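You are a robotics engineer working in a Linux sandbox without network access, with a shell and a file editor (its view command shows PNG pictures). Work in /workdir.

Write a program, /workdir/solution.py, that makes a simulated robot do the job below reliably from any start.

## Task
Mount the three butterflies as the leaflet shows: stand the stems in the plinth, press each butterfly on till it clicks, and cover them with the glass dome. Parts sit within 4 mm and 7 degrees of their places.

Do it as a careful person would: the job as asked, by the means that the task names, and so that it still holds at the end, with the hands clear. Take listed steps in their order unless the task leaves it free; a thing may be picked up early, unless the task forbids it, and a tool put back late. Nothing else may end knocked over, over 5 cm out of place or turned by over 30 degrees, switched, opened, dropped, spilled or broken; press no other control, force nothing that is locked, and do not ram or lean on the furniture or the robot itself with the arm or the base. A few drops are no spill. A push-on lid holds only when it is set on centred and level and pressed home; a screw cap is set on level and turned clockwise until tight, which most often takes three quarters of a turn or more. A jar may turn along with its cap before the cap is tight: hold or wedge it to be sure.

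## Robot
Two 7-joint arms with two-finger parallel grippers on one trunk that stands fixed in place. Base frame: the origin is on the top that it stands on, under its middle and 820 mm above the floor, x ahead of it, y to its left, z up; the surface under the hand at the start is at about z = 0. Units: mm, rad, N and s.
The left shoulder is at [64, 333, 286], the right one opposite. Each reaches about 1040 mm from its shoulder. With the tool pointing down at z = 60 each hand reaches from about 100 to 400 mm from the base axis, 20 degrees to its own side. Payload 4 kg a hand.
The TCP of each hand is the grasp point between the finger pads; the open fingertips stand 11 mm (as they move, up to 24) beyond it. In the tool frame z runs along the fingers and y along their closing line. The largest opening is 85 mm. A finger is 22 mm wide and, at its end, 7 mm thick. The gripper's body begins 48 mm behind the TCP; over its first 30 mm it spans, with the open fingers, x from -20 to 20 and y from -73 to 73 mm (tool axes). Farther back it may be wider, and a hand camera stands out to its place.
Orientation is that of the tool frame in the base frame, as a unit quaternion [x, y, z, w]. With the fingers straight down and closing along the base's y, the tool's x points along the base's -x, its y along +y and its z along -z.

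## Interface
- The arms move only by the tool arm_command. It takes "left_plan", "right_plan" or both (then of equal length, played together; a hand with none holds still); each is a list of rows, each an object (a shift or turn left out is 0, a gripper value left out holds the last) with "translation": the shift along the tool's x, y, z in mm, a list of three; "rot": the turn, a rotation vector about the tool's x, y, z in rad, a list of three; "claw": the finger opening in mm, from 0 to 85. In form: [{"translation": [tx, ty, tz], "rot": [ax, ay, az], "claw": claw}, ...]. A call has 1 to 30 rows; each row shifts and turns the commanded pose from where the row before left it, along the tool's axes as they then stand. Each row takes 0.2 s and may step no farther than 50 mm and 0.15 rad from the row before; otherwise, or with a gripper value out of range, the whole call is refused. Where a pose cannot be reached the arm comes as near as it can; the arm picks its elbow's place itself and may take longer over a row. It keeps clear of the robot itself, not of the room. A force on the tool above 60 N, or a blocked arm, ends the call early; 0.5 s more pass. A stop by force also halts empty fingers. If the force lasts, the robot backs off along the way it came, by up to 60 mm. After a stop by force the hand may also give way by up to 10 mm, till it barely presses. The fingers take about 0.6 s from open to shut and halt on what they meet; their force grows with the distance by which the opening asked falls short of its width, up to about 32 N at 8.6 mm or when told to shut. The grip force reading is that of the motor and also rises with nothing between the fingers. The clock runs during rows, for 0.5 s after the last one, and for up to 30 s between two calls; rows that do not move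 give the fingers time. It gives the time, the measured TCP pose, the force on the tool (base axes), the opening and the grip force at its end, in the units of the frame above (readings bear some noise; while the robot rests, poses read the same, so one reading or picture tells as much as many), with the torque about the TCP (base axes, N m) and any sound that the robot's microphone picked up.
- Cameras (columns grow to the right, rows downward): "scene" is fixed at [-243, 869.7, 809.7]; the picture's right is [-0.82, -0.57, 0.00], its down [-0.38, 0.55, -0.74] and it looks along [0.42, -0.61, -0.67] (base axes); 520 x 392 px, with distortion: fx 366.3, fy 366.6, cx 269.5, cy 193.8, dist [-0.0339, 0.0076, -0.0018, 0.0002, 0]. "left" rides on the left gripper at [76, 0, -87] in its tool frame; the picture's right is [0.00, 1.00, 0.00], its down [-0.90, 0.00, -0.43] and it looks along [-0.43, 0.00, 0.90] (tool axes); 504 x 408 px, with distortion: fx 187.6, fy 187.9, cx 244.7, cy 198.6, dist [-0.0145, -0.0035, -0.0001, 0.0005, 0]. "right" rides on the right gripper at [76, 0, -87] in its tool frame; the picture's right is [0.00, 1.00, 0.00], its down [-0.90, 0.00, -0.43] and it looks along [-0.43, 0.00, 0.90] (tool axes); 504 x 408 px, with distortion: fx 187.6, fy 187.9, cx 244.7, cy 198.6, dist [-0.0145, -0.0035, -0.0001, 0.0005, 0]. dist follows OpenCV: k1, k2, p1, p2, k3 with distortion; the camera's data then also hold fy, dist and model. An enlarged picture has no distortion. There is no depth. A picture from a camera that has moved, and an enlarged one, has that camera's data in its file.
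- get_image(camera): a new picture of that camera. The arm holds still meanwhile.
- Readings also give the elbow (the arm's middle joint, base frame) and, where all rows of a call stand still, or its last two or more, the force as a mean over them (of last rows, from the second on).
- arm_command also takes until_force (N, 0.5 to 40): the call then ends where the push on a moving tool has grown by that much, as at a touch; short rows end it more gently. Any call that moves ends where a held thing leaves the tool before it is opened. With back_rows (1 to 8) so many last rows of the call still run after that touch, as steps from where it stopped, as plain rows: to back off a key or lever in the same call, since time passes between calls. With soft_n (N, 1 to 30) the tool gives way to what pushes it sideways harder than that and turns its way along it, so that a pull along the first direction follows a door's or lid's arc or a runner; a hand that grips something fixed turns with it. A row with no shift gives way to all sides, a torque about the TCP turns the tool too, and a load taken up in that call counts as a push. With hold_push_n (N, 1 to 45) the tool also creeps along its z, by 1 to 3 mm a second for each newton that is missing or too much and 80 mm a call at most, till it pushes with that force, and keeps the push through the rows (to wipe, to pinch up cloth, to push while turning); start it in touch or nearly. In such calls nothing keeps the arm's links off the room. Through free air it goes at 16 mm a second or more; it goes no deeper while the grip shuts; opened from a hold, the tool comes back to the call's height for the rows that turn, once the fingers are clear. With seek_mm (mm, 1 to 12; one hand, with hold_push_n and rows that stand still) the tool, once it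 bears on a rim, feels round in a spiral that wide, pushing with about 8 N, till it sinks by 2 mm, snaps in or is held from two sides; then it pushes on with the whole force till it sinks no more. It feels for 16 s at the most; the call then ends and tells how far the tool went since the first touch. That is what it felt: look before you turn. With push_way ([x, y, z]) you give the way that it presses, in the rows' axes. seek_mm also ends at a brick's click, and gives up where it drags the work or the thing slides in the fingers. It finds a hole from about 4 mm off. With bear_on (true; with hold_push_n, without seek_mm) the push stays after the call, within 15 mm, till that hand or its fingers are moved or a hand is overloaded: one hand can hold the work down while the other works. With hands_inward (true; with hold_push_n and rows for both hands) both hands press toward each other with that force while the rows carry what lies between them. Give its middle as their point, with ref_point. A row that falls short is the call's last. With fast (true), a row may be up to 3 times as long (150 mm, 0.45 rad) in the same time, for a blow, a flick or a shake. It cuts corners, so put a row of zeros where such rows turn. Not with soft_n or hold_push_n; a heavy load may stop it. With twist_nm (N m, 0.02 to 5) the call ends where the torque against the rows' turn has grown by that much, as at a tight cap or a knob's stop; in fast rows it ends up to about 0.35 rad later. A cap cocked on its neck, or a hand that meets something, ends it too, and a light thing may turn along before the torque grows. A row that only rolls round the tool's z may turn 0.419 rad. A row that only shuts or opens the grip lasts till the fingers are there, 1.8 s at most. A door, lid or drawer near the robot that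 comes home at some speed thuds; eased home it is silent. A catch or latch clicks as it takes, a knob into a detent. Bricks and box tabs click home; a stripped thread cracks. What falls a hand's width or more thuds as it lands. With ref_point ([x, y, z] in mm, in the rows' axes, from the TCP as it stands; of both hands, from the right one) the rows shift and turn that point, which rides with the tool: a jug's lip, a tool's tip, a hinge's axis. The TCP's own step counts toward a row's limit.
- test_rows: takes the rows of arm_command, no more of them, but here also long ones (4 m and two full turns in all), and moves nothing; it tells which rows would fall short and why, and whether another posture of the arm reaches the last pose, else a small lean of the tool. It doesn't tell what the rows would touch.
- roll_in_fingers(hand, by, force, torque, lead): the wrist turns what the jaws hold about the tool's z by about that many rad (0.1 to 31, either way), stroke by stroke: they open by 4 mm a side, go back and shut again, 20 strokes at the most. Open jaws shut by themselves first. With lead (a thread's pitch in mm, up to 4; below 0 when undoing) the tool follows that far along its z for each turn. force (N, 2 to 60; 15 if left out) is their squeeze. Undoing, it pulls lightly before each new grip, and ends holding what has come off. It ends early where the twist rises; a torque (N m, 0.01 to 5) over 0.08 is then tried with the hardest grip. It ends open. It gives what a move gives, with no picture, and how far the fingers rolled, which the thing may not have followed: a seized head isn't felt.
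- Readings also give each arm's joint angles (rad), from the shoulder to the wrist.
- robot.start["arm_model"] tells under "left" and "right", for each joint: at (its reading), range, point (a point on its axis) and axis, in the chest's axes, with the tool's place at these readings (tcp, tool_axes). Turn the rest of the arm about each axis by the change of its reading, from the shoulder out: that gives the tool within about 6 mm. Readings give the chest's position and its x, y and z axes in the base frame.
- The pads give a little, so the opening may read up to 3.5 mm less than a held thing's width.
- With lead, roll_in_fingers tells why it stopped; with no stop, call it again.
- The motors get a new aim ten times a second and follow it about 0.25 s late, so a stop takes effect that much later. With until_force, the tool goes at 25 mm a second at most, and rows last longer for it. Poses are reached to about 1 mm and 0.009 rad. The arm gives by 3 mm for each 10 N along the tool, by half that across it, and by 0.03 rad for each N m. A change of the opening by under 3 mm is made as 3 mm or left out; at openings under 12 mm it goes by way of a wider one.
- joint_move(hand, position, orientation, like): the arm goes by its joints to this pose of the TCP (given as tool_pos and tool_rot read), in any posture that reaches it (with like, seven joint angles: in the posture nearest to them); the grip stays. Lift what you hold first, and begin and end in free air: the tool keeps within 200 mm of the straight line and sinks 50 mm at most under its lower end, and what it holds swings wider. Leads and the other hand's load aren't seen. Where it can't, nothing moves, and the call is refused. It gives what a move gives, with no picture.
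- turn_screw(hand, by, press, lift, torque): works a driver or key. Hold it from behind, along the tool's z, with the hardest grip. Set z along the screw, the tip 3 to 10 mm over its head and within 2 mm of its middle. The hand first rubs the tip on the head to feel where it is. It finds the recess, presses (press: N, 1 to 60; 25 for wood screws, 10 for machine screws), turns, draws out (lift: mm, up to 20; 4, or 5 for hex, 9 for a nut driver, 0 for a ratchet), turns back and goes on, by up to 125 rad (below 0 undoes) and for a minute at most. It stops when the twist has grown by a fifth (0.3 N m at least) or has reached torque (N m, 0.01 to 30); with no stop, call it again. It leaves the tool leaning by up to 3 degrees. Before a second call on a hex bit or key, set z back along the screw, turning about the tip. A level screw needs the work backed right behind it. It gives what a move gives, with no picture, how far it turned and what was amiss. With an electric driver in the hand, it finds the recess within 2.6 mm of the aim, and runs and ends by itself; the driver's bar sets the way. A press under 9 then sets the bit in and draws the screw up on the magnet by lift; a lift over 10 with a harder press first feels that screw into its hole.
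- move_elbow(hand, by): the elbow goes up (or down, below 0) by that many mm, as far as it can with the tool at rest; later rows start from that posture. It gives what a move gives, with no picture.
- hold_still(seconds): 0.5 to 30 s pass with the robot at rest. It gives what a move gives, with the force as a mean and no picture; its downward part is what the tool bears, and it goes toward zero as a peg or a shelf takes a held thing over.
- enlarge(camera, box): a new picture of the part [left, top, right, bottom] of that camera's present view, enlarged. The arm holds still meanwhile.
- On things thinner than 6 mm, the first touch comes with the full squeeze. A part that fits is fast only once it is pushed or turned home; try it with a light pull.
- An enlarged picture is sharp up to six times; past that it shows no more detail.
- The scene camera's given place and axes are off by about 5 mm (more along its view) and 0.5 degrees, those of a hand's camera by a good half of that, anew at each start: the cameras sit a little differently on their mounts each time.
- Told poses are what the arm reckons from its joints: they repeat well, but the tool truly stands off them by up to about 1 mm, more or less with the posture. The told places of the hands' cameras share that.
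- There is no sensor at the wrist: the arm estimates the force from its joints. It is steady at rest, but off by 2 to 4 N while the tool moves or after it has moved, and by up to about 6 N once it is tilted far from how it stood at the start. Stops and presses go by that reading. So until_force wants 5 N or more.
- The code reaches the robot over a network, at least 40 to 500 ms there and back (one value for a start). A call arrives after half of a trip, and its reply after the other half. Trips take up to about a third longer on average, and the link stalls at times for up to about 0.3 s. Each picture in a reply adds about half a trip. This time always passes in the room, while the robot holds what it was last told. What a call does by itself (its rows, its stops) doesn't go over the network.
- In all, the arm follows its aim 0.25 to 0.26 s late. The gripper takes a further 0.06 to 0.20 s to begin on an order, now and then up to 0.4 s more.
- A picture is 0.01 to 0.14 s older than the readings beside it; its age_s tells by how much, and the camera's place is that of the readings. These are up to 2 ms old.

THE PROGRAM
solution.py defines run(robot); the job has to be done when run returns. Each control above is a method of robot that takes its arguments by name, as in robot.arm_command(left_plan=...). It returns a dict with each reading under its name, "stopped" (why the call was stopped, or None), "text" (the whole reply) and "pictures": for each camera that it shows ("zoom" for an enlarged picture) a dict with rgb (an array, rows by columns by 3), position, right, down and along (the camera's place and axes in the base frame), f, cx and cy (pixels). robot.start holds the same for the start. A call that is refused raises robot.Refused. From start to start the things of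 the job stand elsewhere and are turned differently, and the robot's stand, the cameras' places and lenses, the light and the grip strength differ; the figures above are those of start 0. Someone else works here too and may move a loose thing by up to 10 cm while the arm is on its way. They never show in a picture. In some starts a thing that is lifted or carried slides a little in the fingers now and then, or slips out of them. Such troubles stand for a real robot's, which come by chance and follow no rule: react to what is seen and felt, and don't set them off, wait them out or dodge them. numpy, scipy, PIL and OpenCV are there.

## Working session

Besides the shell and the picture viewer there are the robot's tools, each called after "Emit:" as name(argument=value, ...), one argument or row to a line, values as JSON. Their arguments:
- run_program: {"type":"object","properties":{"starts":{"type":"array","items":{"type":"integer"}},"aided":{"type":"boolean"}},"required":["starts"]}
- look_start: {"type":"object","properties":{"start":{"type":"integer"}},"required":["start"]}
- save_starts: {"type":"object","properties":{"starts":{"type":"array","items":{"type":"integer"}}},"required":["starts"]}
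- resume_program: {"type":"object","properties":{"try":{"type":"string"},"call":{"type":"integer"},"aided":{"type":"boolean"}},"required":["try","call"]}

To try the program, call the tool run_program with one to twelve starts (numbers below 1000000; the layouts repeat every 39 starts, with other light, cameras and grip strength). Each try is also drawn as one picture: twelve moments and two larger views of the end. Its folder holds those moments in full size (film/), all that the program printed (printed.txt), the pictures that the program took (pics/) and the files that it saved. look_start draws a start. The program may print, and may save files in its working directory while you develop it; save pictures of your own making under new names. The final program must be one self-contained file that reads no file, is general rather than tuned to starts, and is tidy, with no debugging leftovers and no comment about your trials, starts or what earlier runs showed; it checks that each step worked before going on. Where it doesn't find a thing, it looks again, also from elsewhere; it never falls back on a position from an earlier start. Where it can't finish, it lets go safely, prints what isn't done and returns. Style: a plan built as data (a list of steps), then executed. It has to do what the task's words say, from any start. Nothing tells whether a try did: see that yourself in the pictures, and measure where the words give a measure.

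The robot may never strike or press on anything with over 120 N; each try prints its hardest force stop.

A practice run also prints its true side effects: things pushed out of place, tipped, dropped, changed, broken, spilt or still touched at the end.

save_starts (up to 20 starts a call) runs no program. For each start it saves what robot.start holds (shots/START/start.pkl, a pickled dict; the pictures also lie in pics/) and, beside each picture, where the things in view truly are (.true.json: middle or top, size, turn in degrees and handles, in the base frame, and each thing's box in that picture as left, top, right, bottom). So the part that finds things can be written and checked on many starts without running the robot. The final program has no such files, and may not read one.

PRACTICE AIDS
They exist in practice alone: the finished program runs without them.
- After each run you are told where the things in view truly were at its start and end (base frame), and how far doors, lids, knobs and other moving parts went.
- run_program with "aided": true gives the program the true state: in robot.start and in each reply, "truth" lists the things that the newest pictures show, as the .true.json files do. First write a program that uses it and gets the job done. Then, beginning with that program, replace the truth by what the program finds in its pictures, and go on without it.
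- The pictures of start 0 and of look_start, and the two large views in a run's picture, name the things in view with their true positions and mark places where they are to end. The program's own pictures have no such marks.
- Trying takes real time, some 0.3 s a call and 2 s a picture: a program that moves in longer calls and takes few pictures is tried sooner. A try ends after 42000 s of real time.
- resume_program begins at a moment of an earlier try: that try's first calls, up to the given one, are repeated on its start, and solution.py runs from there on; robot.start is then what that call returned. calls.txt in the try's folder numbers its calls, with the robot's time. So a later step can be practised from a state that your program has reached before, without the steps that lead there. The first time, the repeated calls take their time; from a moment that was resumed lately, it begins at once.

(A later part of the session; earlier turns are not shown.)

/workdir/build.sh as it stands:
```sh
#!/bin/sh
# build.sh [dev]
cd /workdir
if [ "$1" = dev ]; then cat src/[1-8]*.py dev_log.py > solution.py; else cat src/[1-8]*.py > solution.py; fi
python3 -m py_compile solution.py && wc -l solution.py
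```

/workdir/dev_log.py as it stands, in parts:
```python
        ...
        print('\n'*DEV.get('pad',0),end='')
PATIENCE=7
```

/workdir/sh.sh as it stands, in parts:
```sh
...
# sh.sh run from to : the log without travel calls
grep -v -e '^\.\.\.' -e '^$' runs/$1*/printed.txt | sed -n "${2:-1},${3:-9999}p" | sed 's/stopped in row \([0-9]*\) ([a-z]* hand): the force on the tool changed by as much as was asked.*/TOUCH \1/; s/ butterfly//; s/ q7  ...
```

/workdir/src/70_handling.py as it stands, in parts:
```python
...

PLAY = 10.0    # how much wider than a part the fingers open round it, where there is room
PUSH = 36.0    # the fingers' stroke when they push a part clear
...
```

Emit:
run_program(
  starts=[2,5,7,8,17,22,37],
  aided=true,
)

```text
start 2: the program ran to its end; ended at 223 s after 165 calls; force stops 0; side effects: none; picture: runs/033_start2/film.png
truly, at the start (base frame, mm): long brass stem middle [315.0, -203.0, 65.0], turned -90.0 degrees; medium brass stem middle [239.0, -203.0, 50.0], turned -90.0 degrees; short brass stem middle [354.0, -208.0, 31.0], turned -144.0 degrees; glass dome middle [292.0, -83.0, 98.0], turned 178.0 degrees; blue enamel butterfly middle [197.0, -405.0, 13.0], turned -98.0 degrees; orange enamel butterfly middle [297.0, -421.0, 38.0], turned -90.0 degrees; yellow enamel butterfly middle [255.0, -421.0, 38.0], turned -90.0 degrees; oil diffuser plug middle [618.0, -640.0, 260.0], turned -90.0 degrees; lavender oil bottle pump middle [349.0, -715.0, 157.0], slid to -0.0 (shut 0.0, open 14.0); wax warmer plug middle [618.0, 50.0, 260.0], turned -90.0 degrees; oil diffuser lid middle [490.0, -700.0, 108.0], turned to -0.0 degrees (shut 0.0, open 100.0); battery charger plug middle [618.0, -505.0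, 260.0], turned -90.0 degrees; perfume bottle middle [524.0, -603.0, 510.0], turned -91.0 degrees; lavender oil bottle middle [355.0, -715.0, 67.0], turned -90.0 degrees; curling wand plug middle [618.0, -440.0, 260.0], turned -90.0 degrees; perfume bottle middle [539.0, -533.0, 515.0], turned -92.0 degrees
truly, at the end (base frame, mm): long brass stem middle [315.0, -203.0, 65.0], turned -90.0 degrees; medium brass stem middle [239.0, -203.0, 50.0], turned -90.0 degrees; short brass stem middle [354.0, -208.0, 31.0], turned -144.0 degrees; glass dome middle [292.0, -83.0, 98.0], turned 178.0 degrees; blue enamel butterfly middle [193.0, -405.0, 12.0], turned -97.0 degrees; orange enamel butterfly middle [297.0, -421.0, 38.0], turned -90.0 degrees; yellow enamel butterfly middle [255.0, -421.0, 38.0], turned -90.0 degrees; lavender oil bottle pump middle [349.0, -715.0, 157.0], slid to -0.0 (shut 0.0, open 14.0); hair dryer switch middle [313.0, 263.0, 48.0], turned to -0.0 degrees (shut 0.0, open 50.0); roller heater lid middle [484.0, 215.0, 102.0], turned to -0.0 degrees (shut 0.0, open 95.0); hair dryer middle [295.0, 230.0, 36.0], turned -90.0 degrees; curling wand switch middle [235.0, -530.0, 44.0], turned to -0.0 degrees (shut 0.0, open 50.0); lavender oil bottle middle [355.0, -715.0, 67.0], turned -90.0 degrees; perfume bottle middle [524.0, -603.0, 510.0], turned -91.0 degrees; curling wand middle [240.0, -630.0, 18.0], turned -90.0 degrees; roller heater switch middle [415.0, 140.0, 28.0], turned to -0.0 degrees (shut 0.0, open 50.0)
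truly, parts that move: lavender oil bottle pump slides from 0 (shut) to 14 (open) mm: -0 at the start, -0 to -0 on the way, -0 at the end; oil diffuser lid turns from 0 (shut) to 100 (open) degrees: -0 at the start, -0 to -0 on the way, -0 at the end; wax heat dial turns from 0 (shut) to 140 (open) degrees: 0 at the start, 0 to 0 on the way, 0 at the end; curling wand switch turns from 0 (shut) to 50 (open) degrees: -0 at the start, -0 to -0 on the way, -0 at the end; ring box lid turns from 0 (shut) to 115 (open) degrees: -0 at the start, -0 to -0 on the way, -0 at the end; nail lamp button slides from 0 (shut) to 3 (open) mm: -0 at the start, -0 to -0 on the way, -0 at the end; make-up lamp switch turns from 0 (shut) to 50 (open) degrees: 50 at the start, 50 to 50 on the way, 50 at the end; roller heater switch turns from 0 (shut) to 50 (open) degrees: -0 at the start, -0 to -0 on the way, -0 at the end

start 5: the program ran to its end; ended at 260 s after 134 calls; force stops 0; side effects: none; picture: runs/033_start5/film.png
truly, at the start (base frame, mm): long brass stem middle [315.0, -203.0, 65.0], turned -90.0 degrees; medium brass stem middle [239.0, -203.0, 50.0], turned -90.0 degrees; short brass stem middle [277.0, -203.0, 35.0], turned -90.0 degrees; glass dome middle [286.0, -62.0, 98.0], turned 67.0 degrees; blue enamel butterfly middle [202.0, -435.0, 15.0], turned 17.0 degrees; orange enamel butterfly middle [297.0, -421.0, 38.0], turned -90.0 degrees; yellow enamel butterfly middle [255.0, -421.0, 38.0], turned -90.0 degrees; wax warmer plug middle [618.0, 50.0, 260.0], turned -90.0 degrees; nail lamp plug middle [618.0, -150.0, 260.0], turned -90.0 degrees; battery charger plug middle [618.0, -505.0, 260.0], turned -90.0 degrees; curling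 wand plug middle [618.0, -440.0, 260.0], turned -90.0 degrees; wax warmer cord middle [604.0, 61.0, 83.0]; toothbrush charger plug middle [618.0, -350.0, 260.0], turned -90.0 degrees; nail lamp cord middle [603.0, -142.0, 81.0]; make-up lamp switch middle [618.0, -240.0, 375.0], turned to 50.0 degrees (shut 0.0, open 50.0); wax warmer middle [475.0, -10.0, 38.0], turned -90.0 degrees
truly, at the end (base frame, mm): long brass stem middle [316.0, -202.0, 65.0], turned -90.0 degrees; medium brass stem middle [240.0, -202.0, 50.0], turned -90.0 degrees; short brass stem middle [278.0, -202.0, 35.0], turned -90.0 degrees; glass dome middle [286.0, -61.0, 98.0], turned 68.0 degrees; blue enamel butterfly middle [194.0, -445.0, 12.0], turned 56.0 degrees; orange enamel butterfly middle [300.0, -420.0, 38.0], turned -90.0 degrees; yellow enamel butterfly middle [258.0, -420.0, 38.0], turned -90.0 degrees; lavender oil bottle pump middle [349.0, -715.0, 157.0], slid to -0.0 (shut 0.0, open 14.0); hair dryer switch middle [313.0, 263.0, 48.0], turned to -0.0 degrees (shut 0.0, open 50.0); roller heater lid middle [484.0, 215.0, 102.0], turned to -0.0 degrees (shut 0.0, open 95.0); hair dryer middle [295.0, 230.0, 36.0], turned -90.0 degrees; lavender oil bottle middle [355.0, -715.0, 67.0], turned -90.0 degrees; curling wand switch middle [235.0, -530.0, 44.0], turned to -0.0 degrees (shut 0.0, open 50.0); curling wand middle [240.0, -630.0, 18.0], turned -90.0 degrees; roller heater switch middle [415.0, 140.0, 28.0], turned to -0.0 degrees (shut 0.0, open 50.0); oil diffuser lid middle [490.0, -700.0, 108.0], turned to -0.0 degrees (shut 0.0, open 100.0)
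truly, parts that move: make-up lamp switch turns from 0 (shut) to 50 (open) degrees: 50 at the start, 50 to 50 on the way, 50 at the end; wax heat dial turns from 0 (shut) to 140 (open) degrees: 0 at the start, 0 to 0 on the way, 0 at the end; lavender oil bottle pump slides from 0 (shut) to 14 (open) mm: -0 at the start, -0 to -0 on the way, -0 at the end; nail lamp button slides from 0 (shut) to 3 (open) mm: -0 at the start, -0 to -0 on the way, -0 at the end; curling wand switch turns from 0 (shut) to 50 (open) degrees: -0 at the start, -0 to -0 on the way, -0 at the end; oil diffuser lid turns from 0 (shut) to 100 (open) degrees: -0 at the start, -0 to -0 on the way, -0 at the end; roller heater switch turns from 0 (shut) to 50 (open) degrees: -0 at the start, -0 to -0 on the way, -0 at the end; roller heater lid turns from 0 (shut) to 95 (open) degrees: -0 at the start, -0 to -0 on the way, -0 at the end

start 7: the program ran to its end; ended at 396 s after 231 calls; force stops 0; side effects: none; picture: runs/033_start7/film.png
truly, at the start (base frame, mm): long brass stem middle [365.0, -203.0, 65.0], turned -90.0 degrees; medium brass stem middle [289.0, -203.0, 50.0], turned -90.0 degrees; short brass stem middle [274.0, -34.0, 23.0], turned -90.0 degrees; glass dome middle [359.0, -88.0, 98.0], turned -9.0 degrees; blue enamel butterfly middle [242.0, -437.0, 12.0], turned -2.0 degrees; orange enamel butterfly middle [347.0, -421.0, 38.0], turned -90.0 degrees; yellow enamel butterfly middle [305.0, -421.0, 38.0], turned -90.0 degrees; lavender oil bottle pump middle [399.0, -715.0, 157.0], slid to -0.0 (shut 0.0, open 14.0); wax warmer plug middle [668.0, 50.0, 260.0], turned -90.0 degrees; oil diffuser lid middle [540.0, -700.0, 108.0], turned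 to -0.0 degrees (shut 0.0, open 100.0); lavender oil bottle middle [405.0, -715.0, 67.0], turned -90.0 degrees; oil diffuser plug middle [668.0, -640.0, 260.0], turned -90.0 degrees; nail lamp cord middle [653.0, -142.0, 81.0]; wax warmer cord middle [654.0, 61.0, 83.0]; wax warmer middle [525.0, -10.0, 38.0], turned -90.0 degrees; wax heat dial middle [437.0, -10.0, 40.0], turned to 0.0 degrees (shut 0.0, open 140.0)
truly, at the end (base frame, mm): long brass stem middle [365.0, -203.0, 65.0], turned -90.0 degrees; medium brass stem middle [289.0, -203.0, 50.0], turned -90.0 degrees; short brass stem middle [274.0, -34.0, 23.0], turned -90.0 degrees; glass dome middle [359.0, -88.0, 98.0], turned -9.0 degrees; blue enamel butterfly middle [230.0, -448.0, 11.0], turned -91.0 degrees; orange enamel butterfly middle [347.0, -421.0, 38.0], turned -90.0 degrees; yellow enamel butterfly middle [305.0, -421.0, 38.0], turned -90.0 degrees; lavender oil bottle pump middle [399.0, -715.0, 157.0], slid to -0.0 (shut 0.0, open 14.0); hair dryer switch middle [363.0, 263.0, 48.0], turned to -0.0 degrees (shut 0.0, open 50.0); roller heater lid middle [534.0, 215.0, 102.0], turned to -0.0 degrees (shut 0.0, open 95.0); hair dryer middle [345.0, 230.0, 36.0], turned -90.0 degrees; curling wand switch middle [285.0, -530.0, 44.0], turned to -0.0 degrees (shut 0.0, open 50.0); lavender oil bottle middle [405.0, -715.0, 67.0], turned -90.0 degrees; curling wand middle [290.0, -630.0, 18.0], turned -90.0 degrees; roller heater switch middle [465.0, 140.0, 28.0], turned to -0.0 degrees (shut 0.0, open 50.0); oil diffuser lid middle [540.0, -700.0, 108.0], turned to -0.0 degrees (shut 0.0, open 100.0)
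truly, parts that move: lavender oil bottle pump slides from 0 (shut) to 14 (open) mm: -0 at the start, -0 to -0 on the way, -0 at the end; oil diffuser lid turns from 0 (shut) to 100 (open) degrees: -0 at the start, -0 to -0 on the way, -0 at the end; wax heat dial turns from 0 (shut) to 140 (open) degrees: 0 at the start, 0 to 0 on the way, 0 at the end; diffuser button slides from 0 (shut) to 3 (open) mm: -0 at the start, -0 to -0 on the way, -0 at the end; curling wand switch turns from 0 (shut) to 50 (open) degrees: -0 at the start, -0 to -0 on the way, -0 at the end; nail lamp button slides from 0 (shut) to 3 (open) mm: -0 at the start, -0 to -0 on the way, -0 at the end; roller heater switch turns from 0 (shut) to 50 (open) degrees: -0 at the start, -0 to -0 on the way, -0 at the end; roller heater lid turns from 0 (shut) to 95 (open) degrees: -0 at the start, -0 to -0 on the way, -0 at the end

start 8: the program ran to its end; ended at 314 s after 198 calls; force stops 0; side effects: none; picture: runs/033_start8/film.png
truly, at the start (base frame, mm): long brass stem middle [365.0, -153.0, 65.0], turned -90.0 degrees; medium brass stem middle [289.0, -153.0, 50.0], turned -90.0 degrees; short brass stem middle [327.0, -153.0, 35.0], turned -90.0 degrees; glass dome middle [249.0, -26.0, 96.0], turned -102.0 degrees; blue enamel butterfly middle [244.0, -368.0, 14.0], turned -52.0 degrees; orange enamel butterfly middle [347.0, -371.0, 38.0], turned -90.0 degrees; yellow enamel butterfly middle [305.0, -371.0, 38.0], turned -90.0 degrees; lavender oil bottle pump middle [399.0, -665.0, 157.0], slid to -0.0 (shut 0.0, open 14.0); oil diffuser lid middle [540.0, -650.0, 108.0], turned to -0.0 degrees (shut 0.0, open 100.0); lavender oil bottle middle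 [405.0, -665.0, 67.0], turned -90.0 degrees; nail lamp plug middle [668.0, -100.0, 260.0], turned -90.0 degrees; wax warmer plug middle [668.0, 100.0, 260.0], turned -90.0 degrees; oil diffuser plug middle [668.0, -590.0, 260.0], turned -90.0 degrees; diffuser button middle [468.0, -650.0, 21.0], slid to -0.0 (shut 0.0, open 3.0); make-up lamp switch middle [668.0, -190.0, 375.0], turned to 50.0 degrees (shut 0.0, open 50.0); perfume bottle middle [574.0, -553.0, 510.0], turned -91.0 degrees
truly, at the end (base frame, mm): long brass stem middle [365.0, -153.0, 65.0], turned -90.0 degrees; medium brass stem middle [289.0, -153.0, 50.0], turned -90.0 degrees; short brass stem middle [327.0, -153.0, 35.0], turned -90.0 degrees; glass dome middle [249.0, -26.0, 96.0], turned -102.0 degrees; blue enamel butterfly middle [241.0, -367.0, 12.0], turned -62.0 degrees; orange enamel butterfly middle [347.0, -371.0, 38.0], turned -90.0 degrees; yellow enamel butterfly middle [305.0, -371.0, 38.0], turned -90.0 degrees; lavender oil bottle pump middle [399.0, -665.0, 157.0], slid to -0.0 (shut 0.0, open 14.0); hair dryer switch middle [363.0, 313.0, 48.0], turned to -0.0 degrees (shut 0.0, open 50.0); roller heater lid middle [534.0, 265.0, 102.0], turned to -0.0 degrees (shut 0.0, open 95.0); hair dryer middle [345.0, 280.0, 36.0], turned -90.0 degrees; curling wand switch middle [285.0, -480.0, 44.0], turned to -0.0 degrees (shut 0.0, open 50.0); lavender oil bottle middle [405.0, -665.0, 67.0], turned -90.0 degrees; perfume bottle middle [574.0, -553.0, 510.0], turned -91.0 degrees; curling wand middle [290.0, -580.0, 18.0], turned -90.0 degrees; roller heater switch middle [465.0, 190.0, 28.0], turned to -0.0 degrees (shut 0.0, open 50.0)
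truly, parts that move: lavender oil bottle pump slides from 0 (shut) to 14 (open) mm: -0 at the start, -0 to -0 on the way, -0 at the end; oil diffuser lid turns from 0 (shut) to 100 (open) degrees: -0 at the start, -0 to -0 on the way, -0 at the end; diffuser button slides from 0 (shut) to 3 (open) mm: -0 at the start, -0 to -0 on the way, -0 at the end; make-up lamp switch turns from 0 (shut) to 50 (open) degrees: 50 at the start, 50 to 50 on the way, 50 at the end; wax heat dial turns from 0 (shut) to 140 (open) degrees: 0 at the start, 0 to 0 on the way, 0 at the end; curling wand switch turns from 0 (shut) to 50 (open) degrees: -0 at the start, -0 to -0 on the way, -0 at the end; nail lamp button slides from 0 (shut) to 3 (open) mm: -0 at the start, -0 to -0 on the way, -0 at the end; roller heater switch turns from 0 (shut) to 50 (open) degrees: -0 at the start, -0 to -0 on the way, -0 at the end

start 17: the program ran to its end; ended at 319 s after 207 calls; force stops 0; side effects: none; picture: runs/033_start17/film.png
truly, at the start (base frame, mm): long brass stem middle [315.0, -203.0, 65.0], turned -90.0 degrees; medium brass stem middle [239.0, -203.0, 50.0], turned -90.0 degrees; short brass stem middle [301.0, -55.0, 31.0], turned 7.0 degrees; glass dome middle [206.0, -94.0, 98.0], turned 171.0 degrees; blue enamel butterfly middle [213.0, -421.0, 38.0], turned -90.0 degrees; orange enamel butterfly middle [355.0, -200.0, 13.0], turned 153.0 degrees; yellow enamel butterfly middle [255.0, -421.0, 38.0], turned -90.0 degrees; nail lamp plug middle [618.0, -150.0, 260.0], turned -90.0 degrees; wax warmer plug middle [618.0, 50.0, 260.0], turned -90.0 degrees; curling wand plug middle [618.0, -440.0, 260.0], turned -90.0 degrees; battery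 charger plug middle [618.0, -505.0, 260.0], turned -90.0 degrees; toothbrush charger plug middle [618.0, -350.0, 260.0], turned -90.0 degrees; ring box middle [550.0, -371.0, 497.0], turned -88.0 degrees; perfume bottle middle [543.0, -466.0, 517.0], turned -98.0 degrees; nail lamp cord middle [603.0, -141.0, 81.0]; perfume bottle middle [539.0, -533.0, 515.0], turned -92.0 degrees
truly, at the end (base frame, mm): long brass stem middle [316.0, -203.0, 65.0], turned -90.0 degrees; medium brass stem middle [239.0, -203.0, 50.0], turned -90.0 degrees; short brass stem middle [302.0, -55.0, 31.0], turned 7.0 degrees; glass dome middle [207.0, -94.0, 98.0], turned 171.0 degrees; blue enamel butterfly middle [213.0, -421.0, 38.0], turned -90.0 degrees; orange enamel butterfly middle [352.0, -203.0, 13.0], turned 158.0 degrees; yellow enamel butterfly middle [255.0, -421.0, 38.0], turned -90.0 degrees; lavender oil bottle pump middle [349.0, -715.0, 157.0], slid to -0.0 (shut 0.0, open 14.0); hair dryer switch middle [313.0, 263.0, 48.0], turned to -0.0 degrees (shut 0.0, open 50.0); roller heater lid middle [484.0, 215.0, 102.0], turned to -0.0 degrees (shut 0.0, open 95.0); hair dryer middle [295.0, 230.0, 36.0], turned -90.0 degrees; curling wand switch middle [235.0, -530.0, 44.0], turned to -0.0 degrees (shut 0.0, open 50.0); lavender oil bottle middle [355.0, -715.0, 67.0], turned -90.0 degrees; perfume bottle middle [524.0, -603.0, 510.0], turned -91.0 degrees; curling wand middle [240.0, -630.0, 18.0], turned -90.0 degrees; roller heater switch middle [415.0, 140.0, 28.0], turned to -0.0 degrees (shut 0.0, open 50.0)
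truly, parts that move: ring box lid turns from 0 (shut) to 115 (open) degrees: -0 at the start, -0 to -0 on the way, -0 at the end; nail lamp button slides from 0 (shut) to 3 (open) mm: -0 at the start, -0 to -0 on the way, -0 at the end; wax heat dial turns from 0 (shut) to 140 (open) degrees: 0 at the start, 0 to 0 on the way, 0 at the end; curling wand switch turns from 0 (shut) to 50 (open) degrees: -0 at the start, -0 to -0 on the way, -0 at the end; lavender oil bottle pump slides from 0 (shut) to 14 (open) mm: -0 at the start, -0 to -0 on the way, -0 at the end; oil diffuser lid turns from 0 (shut) to 100 (open) degrees: -0 at the start, -0 to -0 on the way, -0 at the end; roller heater switch turns from 0 (shut) to 50 (open) degrees: -0 at the start, -0 to -0 on the way, -0 at the end; roller heater lid turns from 0 (shut) to 95 (open) degrees: -0 at the start, -0 to -0 on the way, -0 at the end

start 22: the program ran to its end; ended at 443 s after 275 calls; force stops 0; side effects: none; picture: runs/033_start22/film.png
truly, at the start (base frame, mm): long brass stem middle [315.0, -203.0, 65.0], turned -90.0 degrees; medium brass stem middle [239.0, -203.0, 50.0], turned -90.0 degrees; short brass stem middle [299.0, -128.0, 31.0], turned 7.0 degrees; glass dome middle [204.0, -60.0, 95.0], turned 170.0 degrees; blue enamel butterfly middle [197.0, -410.0, 15.0], turned 164.0 degrees; orange enamel butterfly middle [297.0, -421.0, 38.0], turned -90.0 degrees; yellow enamel butterfly middle [255.0, -421.0, 38.0], turned -90.0 degrees; nail lamp plug middle [618.0, -150.0, 260.0], turned -90.0 degrees; battery charger plug middle [618.0, -505.0, 260.0], turned -90.0 degrees; curling wand plug middle [618.0, -440.0, 260.0], turned -90.0 degrees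; make-up lamp switch middle [618.0, -240.0, 375.0], turned to 50.0 degrees (shut 0.0, open 50.0); wax warmer plug middle [618.0, 50.0, 260.0], turned -90.0 degrees; toothbrush charger plug middle [618.0, -350.0, 260.0], turned -90.0 degrees; curling wand cord middle [500.0, -446.0, 49.0]; oil diffuser plug middle [618.0, -640.0, 260.0], turned -90.0 degrees; lavender oil bottle pump middle [349.0, -715.0, 157.0], slid to -0.0 (shut 0.0, open 14.0)
truly, at the end (base frame, mm): long brass stem middle [317.0, -202.0, 65.0], turned -89.0 degrees; medium brass stem middle [241.0, -203.0, 50.0], turned -89.0 degrees; short brass stem middle [300.0, -127.0, 31.0], turned 7.0 degrees; glass dome middle [205.0, -61.0, 95.0], turned 170.0 degrees; blue enamel butterfly middle [202.0, -374.0, 13.0], turned -178.0 degrees; orange enamel butterfly middle [302.0, -420.0, 38.0], turned -89.0 degrees; yellow enamel butterfly middle [260.0, -421.0, 38.0], turned -89.0 degrees; lavender oil bottle pump middle [349.0, -715.0, 157.0], slid to -0.0 (shut 0.0, open 14.0); hair dryer switch middle [313.0, 263.0, 48.0], turned to -0.0 degrees (shut 0.0, open 50.0); roller heater lid middle [484.0, 215.0, 102.0], turned to -0.0 degrees (shut 0.0, open 95.0); hair dryer middle [295.0, 230.0, 36.0], turned -90.0 degrees; lavender oil bottle middle [355.0, -715.0, 67.0], turned -90.0 degrees; curling wand switch middle [235.0, -530.0, 44.0], turned to -0.0 degrees (shut 0.0, open 50.0); curling wand middle [240.0, -630.0, 18.0], turned -90.0 degrees; oil diffuser lid middle [490.0, -700.0, 108.0], turned to -0.0 degrees (shut 0.0, open 100.0); roller heater switch middle [415.0, 140.0, 28.0], turned to -0.0 degrees (shut 0.0, open 50.0)
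truly, parts that move: make-up lamp switch turns from 0 (shut) to 50 (open) degrees: 50 at the start, 50 to 50 on the way, 50 at the end; lavender oil bottle pump slides from 0 (shut) to 14 (open) mm: -0 at the start, -0 to -0 on the way, -0 at the end; wax heat dial turns from 0 (shut) to 140 (open) degrees: 0 at the start, 0 to 0 on the way, 0 at the end; nail lamp button slides from 0 (shut) to 3 (open) mm: -0 at the start, -0 to -0 on the way, -0 at the end; curling wand switch turns from 0 (shut) to 50 (open) degrees: -0 at the start, -0 to -0 on the way, -0 at the end; oil diffuser lid turns from 0 (shut) to 100 (open) degrees: -0 at the start, -0 to -0 on the way, -0 at the end; roller heater switch turns from 0 (shut) to 50 (open) degrees: -0 at the start, -0 to -0 on the way, -0 at the end; roller heater lid turns from 0 (shut) to 95 (open) degrees: -0 at the start, -0 to -0 on the way, -0 at the end

start 37: the program ran to its end; ended at 279 s after 206 calls; force stops 0; side effects: none; picture: runs/033_start37/film.png
truly, at the start (base frame, mm): long brass stem middle [315.0, -203.0, 65.0], turned -90.0 degrees; medium brass stem middle [239.0, -203.0, 50.0], turned -90.0 degrees; short brass stem middle [282.0, -19.0, 23.0], turned -78.0 degrees; glass dome middle [275.0, -112.0, 98.0], turned -90.0 degrees; blue enamel butterfly middle [189.0, -402.0, 15.0], turned 24.0 degrees; orange enamel butterfly middle [297.0, -421.0, 38.0], turned -90.0 degrees; yellow enamel butterfly middle [255.0, -421.0, 38.0], turned -90.0 degrees; wax warmer plug middle [618.0, 50.0, 260.0], turned -90.0 degrees; battery charger plug middle [618.0, -505.0, 260.0], turned -90.0 degrees; lavender oil bottle pump middle [349.0, -715.0, 157.0], slid to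 -0.0 (shut 0.0, open 14.0); curling wand plug middle [618.0, -440.0, 260.0], turned -90.0 degrees; oil diffuser plug middle [618.0, -640.0, 260.0], turned -90.0 degrees; nail lamp plug middle [618.0, -150.0, 260.0], turned -90.0 degrees; oil diffuser lid middle [490.0, -700.0, 108.0], turned to -0.0 degrees (shut 0.0, open 100.0); curling wand cord middle [500.0, -446.0, 49.0]; battery charger middle [478.0, -540.0, 14.0], turned -90.0 degrees
truly, at the end (base frame, mm): long brass stem middle [315.0, -203.0, 65.0], turned -90.0 degrees; medium brass stem middle [239.0, -203.0, 50.0], turned -90.0 degrees; short brass stem middle [282.0, -19.0, 23.0], turned -78.0 degrees; glass dome middle [275.0, -112.0, 98.0], turned -90.0 degrees; blue enamel butterfly middle [190.0, -403.0, 15.0], turned 20.0 degrees; orange enamel butterfly middle [297.0, -421.0, 38.0], turned -90.0 degrees; yellow enamel butterfly middle [255.0, -421.0, 38.0], turned -90.0 degrees; lavender oil bottle pump middle [349.0, -715.0, 157.0], slid to -0.0 (shut 0.0, open 14.0); hair dryer switch middle [313.0, 263.0, 48.0], turned to -0.0 degrees (shut 0.0, open 50.0); roller heater lid middle [484.0, 215.0, 102.0], turned to -0.0 degrees (shut 0.0, open 95.0); hair dryer middle [295.0, 230.0, 36.0], turned -90.0 degrees; curling wand switch middle [235.0, -530.0, 44.0], turned to -0.0 degrees (shut 0.0, open 50.0); lavender oil bottle middle [355.0, -715.0, 67.0], turned -90.0 degrees; perfume bottle middle [524.0, -603.0, 510.0], turned -91.0 degrees; curling wand middle [240.0, -630.0, 18.0], turned -90.0 degrees; roller heater switch middle [415.0, 140.0, 28.0], turned to -0.0 degrees (shut 0.0, open 50.0)
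truly, parts that move: lavender oil bottle pump slides from 0 (shut) to 14 (open) mm: -0 at the start, -0 to -0 on the way, -0 at the end; oil diffuser lid turns from 0 (shut) to 100 (open) degrees: -0 at the start, -0 to -0 on the way, -0 at the end; wax heat dial turns from 0 (shut) to 140 (open) degrees: 0 at the start, 0 to 0 on the way, 0 at the end; curling wand switch turns from 0 (shut) to 50 (open) degrees: -0 at the start, -0 to -0 on the way, -0 at the end; ring box lid turns from 0 (shut) to 115 (open) degrees: -0 at the start, -0 to -0 on the way, -0 at the end; nail lamp button slides from 0 (shut) to 3 (open) mm: -0 at the start, -0 to -0 on the way, -0 at the end; roller heater switch turns from 0 (shut) to 50 (open) degrees: -0 at the start, -0 to -0 on the way, -0 at the end; roller heater lid turns from 0 (shut) to 95 (open) degrees: -0 at the start, -0 to -0 on the way, -0 at the end
```

```bash
cd /workdir; for r in runs/033_*; do echo $r; grep -h -e RES -e Setback $r/printed.txt | sed 's/ butterfly//g; s/RES //; s/  */ /g; s/the fingers //; s/stopped in //' | cut -c1-185; done
```

```text
runs/033_start17
orange extra 0.0 merit -3 room 2.0 tipz 8.4 tilt 98 z [0.96 0.13 0.26] tip [ 0.92 0.13 48.73] gap 45.9 F 1.4 HELD
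orange extra 1.5 merit -4 room 1.3 tipz 8.2 tilt 98 z [0.98 0.07 0.17] tip [ 2. 0.14 41. ] gap 45.9 F 0.7 HELD
orange extra 3.0 merit -4 room 1.2 tipz 8.0 tilt 98 z [0.98 0.07 0.17] tip [ 2. 0.14 41. ] gap 45.9 F 8.7 HELD
orange extra 0.0 merit -3 room 0.8 tipz 8.4 tilt 98 z [0.98 0.07 0.17] tip [ 1.61 0.11 48.88] gap 45.9 F 2.3 HELD
orange extra 1.5 merit -3 room 0.8 tipz 8.4 tilt 98 z [0.98 0.07 0.17] tip [ 1.61 0.11 48.88] gap 45.9 F 6.4 HELD
orange extra 3.0 merit -3 room 1.7 tipz 8.3 tilt 98 z [0.98 0.07 0.17] tip [ 0.61 0.04 48.88] gap 45.9 F 6.1 HELD
runs/033_start2
blue extra 1.5 merit -18 room -0.2 tipz 7.1 tilt 99 z [ 0.81 -0.11 0.57] tip [-2.56 0.36 47.55] FAILED take met something on their way to the blue
blue extra 3.0 merit -11 room 0.3 tipz 9.0 tilt 99 z [ 0.82 -0.06 0.57] tip [-2.58 0.18 47.55] FAILED take met something on their way to the blue
blue extra 0.0 merit -10 room 0.5 tipz 9.0 tilt 99 z [ 0.82 -0.06 0.57] tip [-2.58 0.18 47.55] gap 46.0 F -2.0 HELD
blue extra 1.5 merit -10 room 0.4 tipz 9.2 tilt 99 z [ 0.82 -0.06 0.57] tip [-2.58 0.18 47.55] FAILED take met something on their way to the blue
blue extra 3.0 merit -10 room 0.5 tipz 9.1 tilt 99 z [ 0.82 -0.06 0.57] tip [-2.58 0.18 47.55] FAILED take met something on their way to the blue
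blue extra 0.0 merit -6 room 0.9 tipz 8.6 tilt 100 z [ 0.82 -0.06 0.57] tip [-2.58 0.18 47.55] gap 46.0 F -2.0 HELD
runs/033_start22
blue extra 1.5 merit -2 room 1.7 tipz 14.1 tilt 92 z [ 0.86 0.06 -0.5 ] tip [ 0.5 0.03 34.07] gap 46.0 F -2.5 HELD
blue extra 0.0 merit -2 room 1.8 tipz 13.6 tilt 89 z [ 0.81 0.11 -0.57] tip [-0.09 -0.01 34.45] gap 46.0 F -2.2 HELD
blue extra 3.0 merit -3 room 0.9 tipz 13.8 tilt 88 z [ 0.96 0.13 -0.26] tip [ 2.41 0.34 33.27] gap 46.0 F -1.1 HELD
blue extra 1.5 merit -4 room 1.4 tipz 10.8 tilt 97 z [ 0.98 -0.07 -0.17] tip [ 1.61 -0.11 33.12] gap 46.0 F 1.1 HELD
blue extra 0.0 merit -5 room 0.9 tipz 10.2 tilt 98 z [ 0.98 -0.07 -0.17] tip [ 1.61 -0.11 33.12] gap 46.0 F 0.1 HELD
blue extra 3.0 merit -4 room 1.0 tipz 10.4 tilt 99 z [ 0.99 -0.07 -0.09] tip [ 2.3 -0.16 33.03] gap 46.0 F 7.2 FAILED lift the left arm has fallen short
runs/033_start37
blue extra 3.0 merit -2 room 1.7 tipz 13.9 tilt 88 z [ 0.9 -0.06 -0.42] tip [ 1.12 -0.08 33.75] gap 45.8 F 0.2 HELD
blue extra 1.5 merit 2 room 4.4 tipz 15.5 tilt 88 z [ 0.9 -0.06 -0.42] tip [ 1.12 -0.08 33.75] gap 45.8 F 0.8 HELD
blue extra 0.0 merit 1 room 4.1 tipz 15.4 tilt 88 z [ 0.9 -0.06 -0.42] tip [ 1.12 -0.08 33.75] gap 45.8 F 0.7 HELD
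blue extra 3.0 merit 0 room 3.2 tipz 15.3 tilt 88 z [ 0.9 -0.06 -0.42] tip [ 1.12 -0.08 33.75] gap 45.8 F 2.7 HELD
blue extra 1.5 merit -4 room 2.1 tipz 15.1 tilt 88 z [ 0.9 -0.06 -0.42] tip [ 2.99 -0.21 41. ] gap 45.8 F 2.7 HELD
blue extra 0.0 merit -2 room 1.5 tipz 15.4 tilt 88 z [ 0.87 -0. -0.5 ] tip [ 0.5 0. 34.07] gap 45.8 F -1.0 HELD
runs/033_start5
blue extra 1.5 merit -10 room 0.4 tipz 9.1 tilt 109 z [ 0.99 0.07 -0.09] tip [ 1.3 0.09 33.03] FAILED take did not get hold of the blue
blue no grip
runs/033_start7
blue extra 0.0 merit -1 room 1.4 tipz 6.6 tilt 100 z [ 0.98 0.07 -0.17] tip [ 1.61 0.11 33.12] gap 46.0 F -0.2 HELD
blue extra 1.5 merit 2 room 0.9 tipz 8.3 tilt 99 z [ 0.98 0.07 -0.17] tip [ 3.1 0.22 33.12] gap 46.0 F 5.2 HELD
blue extra 3.0 merit 3 room 1.1 tipz 8.2 tilt 99 z [ 0.98 0.07 -0.17] tip [ 3.1 0.22 33.12] gap 46.0 F 19.0 FAILED lift the right arm has fallen short
blue extra 0.0 merit -9 room 0.8 tipz 2.5 tilt 115 z [ 0.77 -0. 0.64] tip [-3.14 -0. 47.13] gap 46.0 F 3.9 HELD
blue extra 1.5 merit -10 room 0.7 tipz 2.3 tilt 115 z [0.77 0. 0.64] tip [-3.14 0. 47.13] gap 46.0 F 4.7 HELD
blue extra 3.0 merit -10 room 0.8 tipz 2.3 tilt 115 z [ 0.77 -0. 0.64] tip [-3.14 -0. 47.13] FAILED take row 1 (right hand): the held thing left the tool;
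runs/033_start8
blue extra 0.0 merit 1 room 2.0 tipz 9.0 tilt 104 z [ 0.94 -0.07 0.34] tip [ 0.26 -0.02 48.52] gap 46.0 F 3.3 HELD
blue extra 1.5 merit 1 room 1.4 tipz 8.5 tilt 102 z [ 0.94 -0. 0.34] tip [ 0.26 0. 48.52] gap 46.0 F 2.3 HELD
blue extra 3.0 merit 1 room 1.2 tipz 8.7 tilt 98 z [0.96 0.07 0.26] tip [ 0.93 0.06 48.73] gap 46.0 F 4.6 HELD
blue extra 0.0 merit 1 room 1.4 tipz 8.8 tilt 99 z [0.96 0.07 0.26] tip [ 0.93 0.06 48.73] gap 46.0 F -0.3 HELD
blue extra 1.5 merit 1 room 1.1 tipz 8.6 tilt 99 z [0.94 0.07 0.34] tip [ 0.26 0.02 48.52] gap 46.0 F 3.2 HELD
blue extra 3.0 merit 1 room 1.6 tipz 9.2 tilt 99 z [0.94 0.07 0.34] tip [ 0.26 0.02 48.52] gap 46.0 F 6.2 HELD
```

```bash
cd /workdir; sed -i 's/^PATIENCE=7/PATIENCE=10/' dev_log.py; ./build.sh dev; awk 'length>120{print FILENAME": "FNR": "length}' src/*.py
```

```text
1817 solution.py
```

Emit:
run_program(
  starts=[157,158,161,163,165,167,170,171,173,178,181,188],
  aided=true,
)

```text
start 157: the program ran to its end; ended at 622 s after 399 calls; force stops 0; side effects: none; picture: runs/034_start157/film.png
truly, at the start (base frame, mm): long brass stem middle [315.0, -203.0, 65.0], turned -90.0 degrees; medium brass stem middle [239.0, -203.0, 50.0], turned -90.0 degrees; short brass stem middle [347.0, -207.0, 31.0], turned -157.0 degrees; glass dome middle [290.0, -67.0, 98.0], turned 92.0 degrees; blue enamel butterfly middle [201.0, -394.0, 15.0], turned 38.0 degrees; orange enamel butterfly middle [297.0, -421.0, 38.0], turned -90.0 degrees; yellow enamel butterfly middle [255.0, -421.0, 38.0], turned -90.0 degrees; lavender oil bottle pump middle [349.0, -715.0, 157.0], slid to -0.0 (shut 0.0, open 14.0); oil diffuser plug middle [618.0, -640.0, 260.0], turned -90.0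 degrees; wax warmer plug middle [618.0, 50.0, 260.0], turned -90.0 degrees; oil diffuser lid middle [490.0, -700.0, 108.0], turned to -0.0 degrees (shut 0.0, open 100.0); battery charger plug middle [618.0, -505.0, 260.0], turned -90.0 degrees; nail lamp plug middle [618.0, -150.0, 260.0], turned -90.0 degrees; perfume bottle middle [524.0, -603.0, 510.0], turned -91.0 degrees; lavender oil bottle middle [355.0, -715.0, 67.0], turned -90.0 degrees; perfume bottle middle [539.0, -533.0, 515.0], turned -92.0 degrees
truly, at the end (base frame, mm): long brass stem middle [296.0, -306.0, 67.0], turned -90.0 degrees; medium brass stem middle [265.0, -288.0, 52.0], turned -119.0 degrees; short brass stem middle [264.0, -324.0, 37.0], turned -85.0 degrees; glass dome middle [275.0, -305.0, 114.0], turned 90.0 degrees; blue enamel butterfly middle [297.0, -306.0, 131.0], turned -91.0 degrees; orange enamel butterfly middle [265.0, -288.0, 101.0], turned 90.0 degrees; yellow enamel butterfly middle [264.0, -324.0, 71.0], turned -90.0 degrees; lavender oil bottle pump middle [349.0, -715.0, 157.0], slid to -0.0 (shut 0.0, open 14.0); hair dryer switch middle [313.0, 263.0, 48.0], turned to -0.0 degrees (shut 0.0, open 50.0); roller heater lid middle [484.0, 215.0, 102.0], turned to -0.0 degrees (shut 0.0, open 95.0); hair dryer middle [295.0, 230.0, 36.0], turned -90.0 degrees; curling wand switch middle [235.0, -530.0, 44.0], turned to -0.0 degrees (shut 0.0, open 50.0); lavender oil bottle middle [355.0, -715.0, 67.0], turned -90.0 degrees; curling wand middle [240.0, -630.0, 18.0], turned -90.0 degrees; roller heater switch middle [415.0, 140.0, 28.0], turned to -0.0 degrees (shut 0.0, open 50.0); oil diffuser lid middle [490.0, -700.0, 108.0], turned to -0.0 degrees (shut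 0.0, open 100.0)
truly, parts that move: lavender oil bottle pump slides from 0 (shut) to 14 (open) mm: -0 at the start, -0 to -0 on the way, -0 at the end; oil diffuser lid turns from 0 (shut) to 100 (open) degrees: -0 at the start, -0 to -0 on the way, -0 at the end; wax heat dial turns from 0 (shut) to 140 (open) degrees: 0 at the start, 0 to 0 on the way, 0 at the end; curling wand switch turns from 0 (shut) to 50 (open) degrees: -0 at the start, -0 to -0 on the way, -0 at the end; ring box lid turns from 0 (shut) to 115 (open) degrees: -0 at the start, -0 to -0 on the way, -0 at the end; nail lamp button slides from 0 (shut) to 3 (open) mm: -0 at the start, -0 to -0 on the way, -0 at the end; roller heater switch turns from 0 (shut) to 50 (open) degrees: -0 at the start, -0 to -0 on the way, -0 at the end; roller heater lid turns from 0 (shut) to 95 (open) degrees: -0 at the start, -0 to -0 on the way, -0 at the end

start 158: the program ran to its end; ended at 723 s after 419 calls; force stops 0; side effects: none; picture: runs/034_start158/film.png
truly, at the start (base frame, mm): long brass stem middle [315.0, -203.0, 65.0], turned -90.0 degrees; medium brass stem middle [239.0, -203.0, 50.0], turned -90.0 degrees; short brass stem middle [354.0, -208.0, 31.0], turned -144.0 degrees; glass dome middle [292.0, -83.0, 98.0], turned 178.0 degrees; blue enamel butterfly middle [197.0, -405.0, 13.0], turned -98.0 degrees; orange enamel butterfly middle [297.0, -421.0, 38.0], turned -90.0 degrees; yellow enamel butterfly middle [255.0, -421.0, 38.0], turned -90.0 degrees; battery charger plug middle [618.0, -505.0, 260.0], turned -90.0 degrees; curling wand plug middle [618.0, -440.0, 260.0], turned -90.0 degrees; perfume bottle middle [543.0, -467.0, 517.0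], turned -98.0 degrees; perfume bottle middle [539.0, -533.0, 515.0], turned -92.0 degrees; wax warmer plug middle [618.0, 50.0, 260.0], turned -90.0 degrees; nail lamp plug middle [618.0, -150.0, 260.0], turned -90.0 degrees; ring box middle [550.0, -371.0, 497.0], turned -88.0 degrees; toothbrush charger plug middle [618.0, -350.0, 260.0], turned -90.0 degrees; ring box lid middle [549.0, -371.0, 519.0], turned to -0.0 degrees (shut 0.0, open 115.0)
truly, at the end (base frame, mm): long brass stem middle [297.0, -306.0, 67.0], turned -90.0 degrees; medium brass stem middle [265.0, -288.0, 52.0], turned -121.0 degrees; short brass stem middle [265.0, -324.0, 37.0], turned -67.0 degrees; glass dome middle [275.0, -306.0, 114.0], turned 177.0 degrees; blue enamel butterfly middle [297.0, -306.0, 131.0], turned 91.0 degrees; orange enamel butterfly middle [265.0, -288.0, 101.0], turned 89.0 degrees; yellow enamel butterfly middle [265.0, -324.0, 71.0], turned -90.0 degrees; lavender oil bottle pump middle [349.0, -715.0, 157.0], slid to -0.0 (shut 0.0, open 14.0); hair dryer switch middle [313.0, 263.0, 48.0], turned to -0.0 degrees (shut 0.0, open 50.0); roller heater lid middle [484.0, 215.0, 102.0], turned to -0.0 degrees (shut 0.0, open 95.0); hair dryer middle [295.0, 230.0, 36.0], turned -90.0 degrees; lavender oil bottle middle [355.0, -715.0, 67.0], turned -90.0 degrees; curling wand switch middle [235.0, -530.0, 44.0], turned to -0.0 degrees (shut 0.0, open 50.0); perfume bottle middle [524.0, -603.0, 510.0], turned -91.0 degrees; curling wand middle [240.0, -630.0, 18.0], turned -90.0 degrees; roller heater switch middle [415.0, 140.0, 28.0], turned to -0.0 degrees (shut 0.0, open 50.0)
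truly, parts that move: ring box lid turns from 0 (shut) to 115 (open) degrees: -0 at the start, -0 to -0 on the way, -0 at the end; wax heat dial turns from 0 (shut) to 140 (open) degrees: 0 at the start, 0 to 0 on the way, 0 at the end; lavender oil bottle pump slides from 0 (shut) to 14 (open) mm: -0 at the start, -0 to -0 on the way, -0 at the end; curling wand switch turns from 0 (shut) to 50 (open) degrees: -0 at the start, -0 to -0 on the way, -0 at the end; oil diffuser lid turns from 0 (shut) to 100 (open) degrees: -0 at the start, -0 to -0 on the way, -0 at the end; nail lamp button slides from 0 (shut) to 3 (open) mm: -0 at the start, -0 to -0 on the way, -0 at the end; roller heater switch turns from 0 (shut) to 50 (open) degrees: -0 at the start, -0 to -0 on the way, -0 at the end; roller heater lid turns from 0 (shut) to 95 (open) degrees: -0 at the start, -0 to -0 on the way, -0 at the end

start 161: the program ran to its end; ended at 647 s after 422 calls; force stops 0; side effects: none; picture: runs/034_start161/film.png
truly, at the start (base frame, mm): long brass stem middle [315.0, -203.0, 65.0], turned -90.0 degrees; medium brass stem middle [239.0, -203.0, 50.0], turned -90.0 degrees; short brass stem middle [277.0, -203.0, 35.0], turned -90.0 degrees; glass dome middle [286.0, -62.0, 98.0], turned 67.0 degrees; blue enamel butterfly middle [203.0, -435.0, 15.0], turned 17.0 degrees; orange enamel butterfly middle [297.0, -421.0, 38.0], turned -90.0 degrees; yellow enamel butterfly middle [255.0, -421.0, 38.0], turned -90.0 degrees; wax warmer plug middle [618.0, 50.0, 260.0], turned -90.0 degrees; nail lamp plug middle [618.0, -150.0, 260.0], turned -90.0 degrees; wax warmer cord middle [604.0, 61.0, 83.0]; perfume bottle middle [543.0,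 -466.0, 517.0], turned -98.0 degrees; nail lamp cord middle [603.0, -141.0, 81.0]; curling wand plug middle [618.0, -440.0, 260.0], turned -90.0 degrees; ring box middle [550.0, -371.0, 497.0], turned -88.0 degrees; battery charger plug middle [618.0, -505.0, 260.0], turned -90.0 degrees; perfume bottle middle [539.0, -533.0, 515.0], turned -92.0 degrees
truly, at the end (base frame, mm): long brass stem middle [296.0, -307.0, 67.0], turned -90.0 degrees; medium brass stem middle [265.0, -288.0, 52.0], turned -120.0 degrees; short brass stem middle [265.0, -324.0, 37.0], turned -15.0 degrees; glass dome middle [274.0, -307.0, 114.0], turned 67.0 degrees; blue enamel butterfly middle [296.0, -307.0, 131.0], turned 90.0 degrees; orange enamel butterfly middle [265.0, -288.0, 101.0], turned -90.0 degrees; yellow enamel butterfly middle [265.0, -324.0, 71.0], turned -90.0 degrees; lavender oil bottle pump middle [349.0, -715.0, 157.0], slid to -0.0 (shut 0.0, open 14.0); hair dryer switch middle [313.0, 263.0, 48.0], turned to -0.0 degrees (shut 0.0, open 50.0); roller heater lid middle [484.0, 215.0, 102.0], turned to -0.0 degrees (shut 0.0, open 95.0); hair dryer middle [295.0, 230.0, 36.0], turned -90.0 degrees; curling wand switch middle [235.0, -530.0, 44.0], turned to -0.0 degrees (shut 0.0, open 50.0); lavender oil bottle middle [355.0, -715.0, 67.0], turned -90.0 degrees; perfume bottle middle [524.0, -603.0, 510.0], turned -91.0 degrees; curling wand middle [240.0, -630.0, 18.0], turned -90.0 degrees; roller heater switch middle [415.0, 140.0, 28.0], turned to -0.0 degrees (shut 0.0, open 50.0)
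truly, parts that move: ring box lid turns from 0 (shut) to 115 (open) degrees: -0 at the start, -0 to -0 on the way, -0 at the end; wax heat dial turns from 0 (shut) to 140 (open) degrees: 0 at the start, 0 to 0 on the way, 0 at the end; curling wand switch turns from 0 (shut) to 50 (open) degrees: -0 at the start, -0 to -0 on the way, -0 at the end; lavender oil bottle pump slides from 0 (shut) to 14 (open) mm: -0 at the start, -0 to -0 on the way, -0 at the end; nail lamp button slides from 0 (shut) to 3 (open) mm: -0 at the start, -0 to -0 on the way, -0 at the end; roller heater switch turns from 0 (shut) to 50 (open) degrees: -0 at the start, -0 to -0 on the way, -0 at the end; roller heater lid turns from 0 (shut) to 95 (open) degrees: -0 at the start, -0 to -0 on the way, -0 at the end; hair dryer switch turns from 0 (shut) to 50 (open) degrees: -0 at the start, -0 to -0 on the way, -0 at the end

start 163: the program ran to its end; ended at 1024 s after 534 calls; force stops 0; side effects: none; picture: runs/034_start163/film.png
truly, at the start (base frame, mm): long brass stem middle [365.0, -203.0, 65.0], turned -90.0 degrees; medium brass stem middle [289.0, -203.0, 50.0], turned -90.0 degrees; short brass stem middle [274.0, -34.0, 23.0], turned -90.0 degrees; glass dome middle [359.0, -88.0, 98.0], turned -9.0 degrees; blue enamel butterfly middle [242.0, -437.0, 12.0], turned -2.0 degrees; orange enamel butterfly middle [347.0, -421.0, 38.0], turned -90.0 degrees; yellow enamel butterfly middle [305.0, -421.0, 38.0], turned -90.0 degrees; lavender oil bottle pump middle [399.0, -715.0, 157.0], slid to -0.0 (shut 0.0, open 14.0); oil diffuser plug middle [668.0, -640.0, 260.0], turned -90.0 degrees; oil diffuser lid middle [540.0, -700.0, 108.0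], turned to -0.0 degrees (shut 0.0, open 100.0); battery charger plug middle [668.0, -505.0, 260.0], turned -90.0 degrees; lavender oil bottle middle [405.0, -715.0, 67.0], turned -90.0 degrees; nail lamp plug middle [668.0, -150.0, 260.0], turned -90.0 degrees; curling wand plug middle [668.0, -440.0, 260.0], turned -90.0 degrees; oil diffuser cord middle [653.0, -629.0, 83.0]; wax warmer plug middle [668.0, 50.0, 260.0], turned -90.0 degrees
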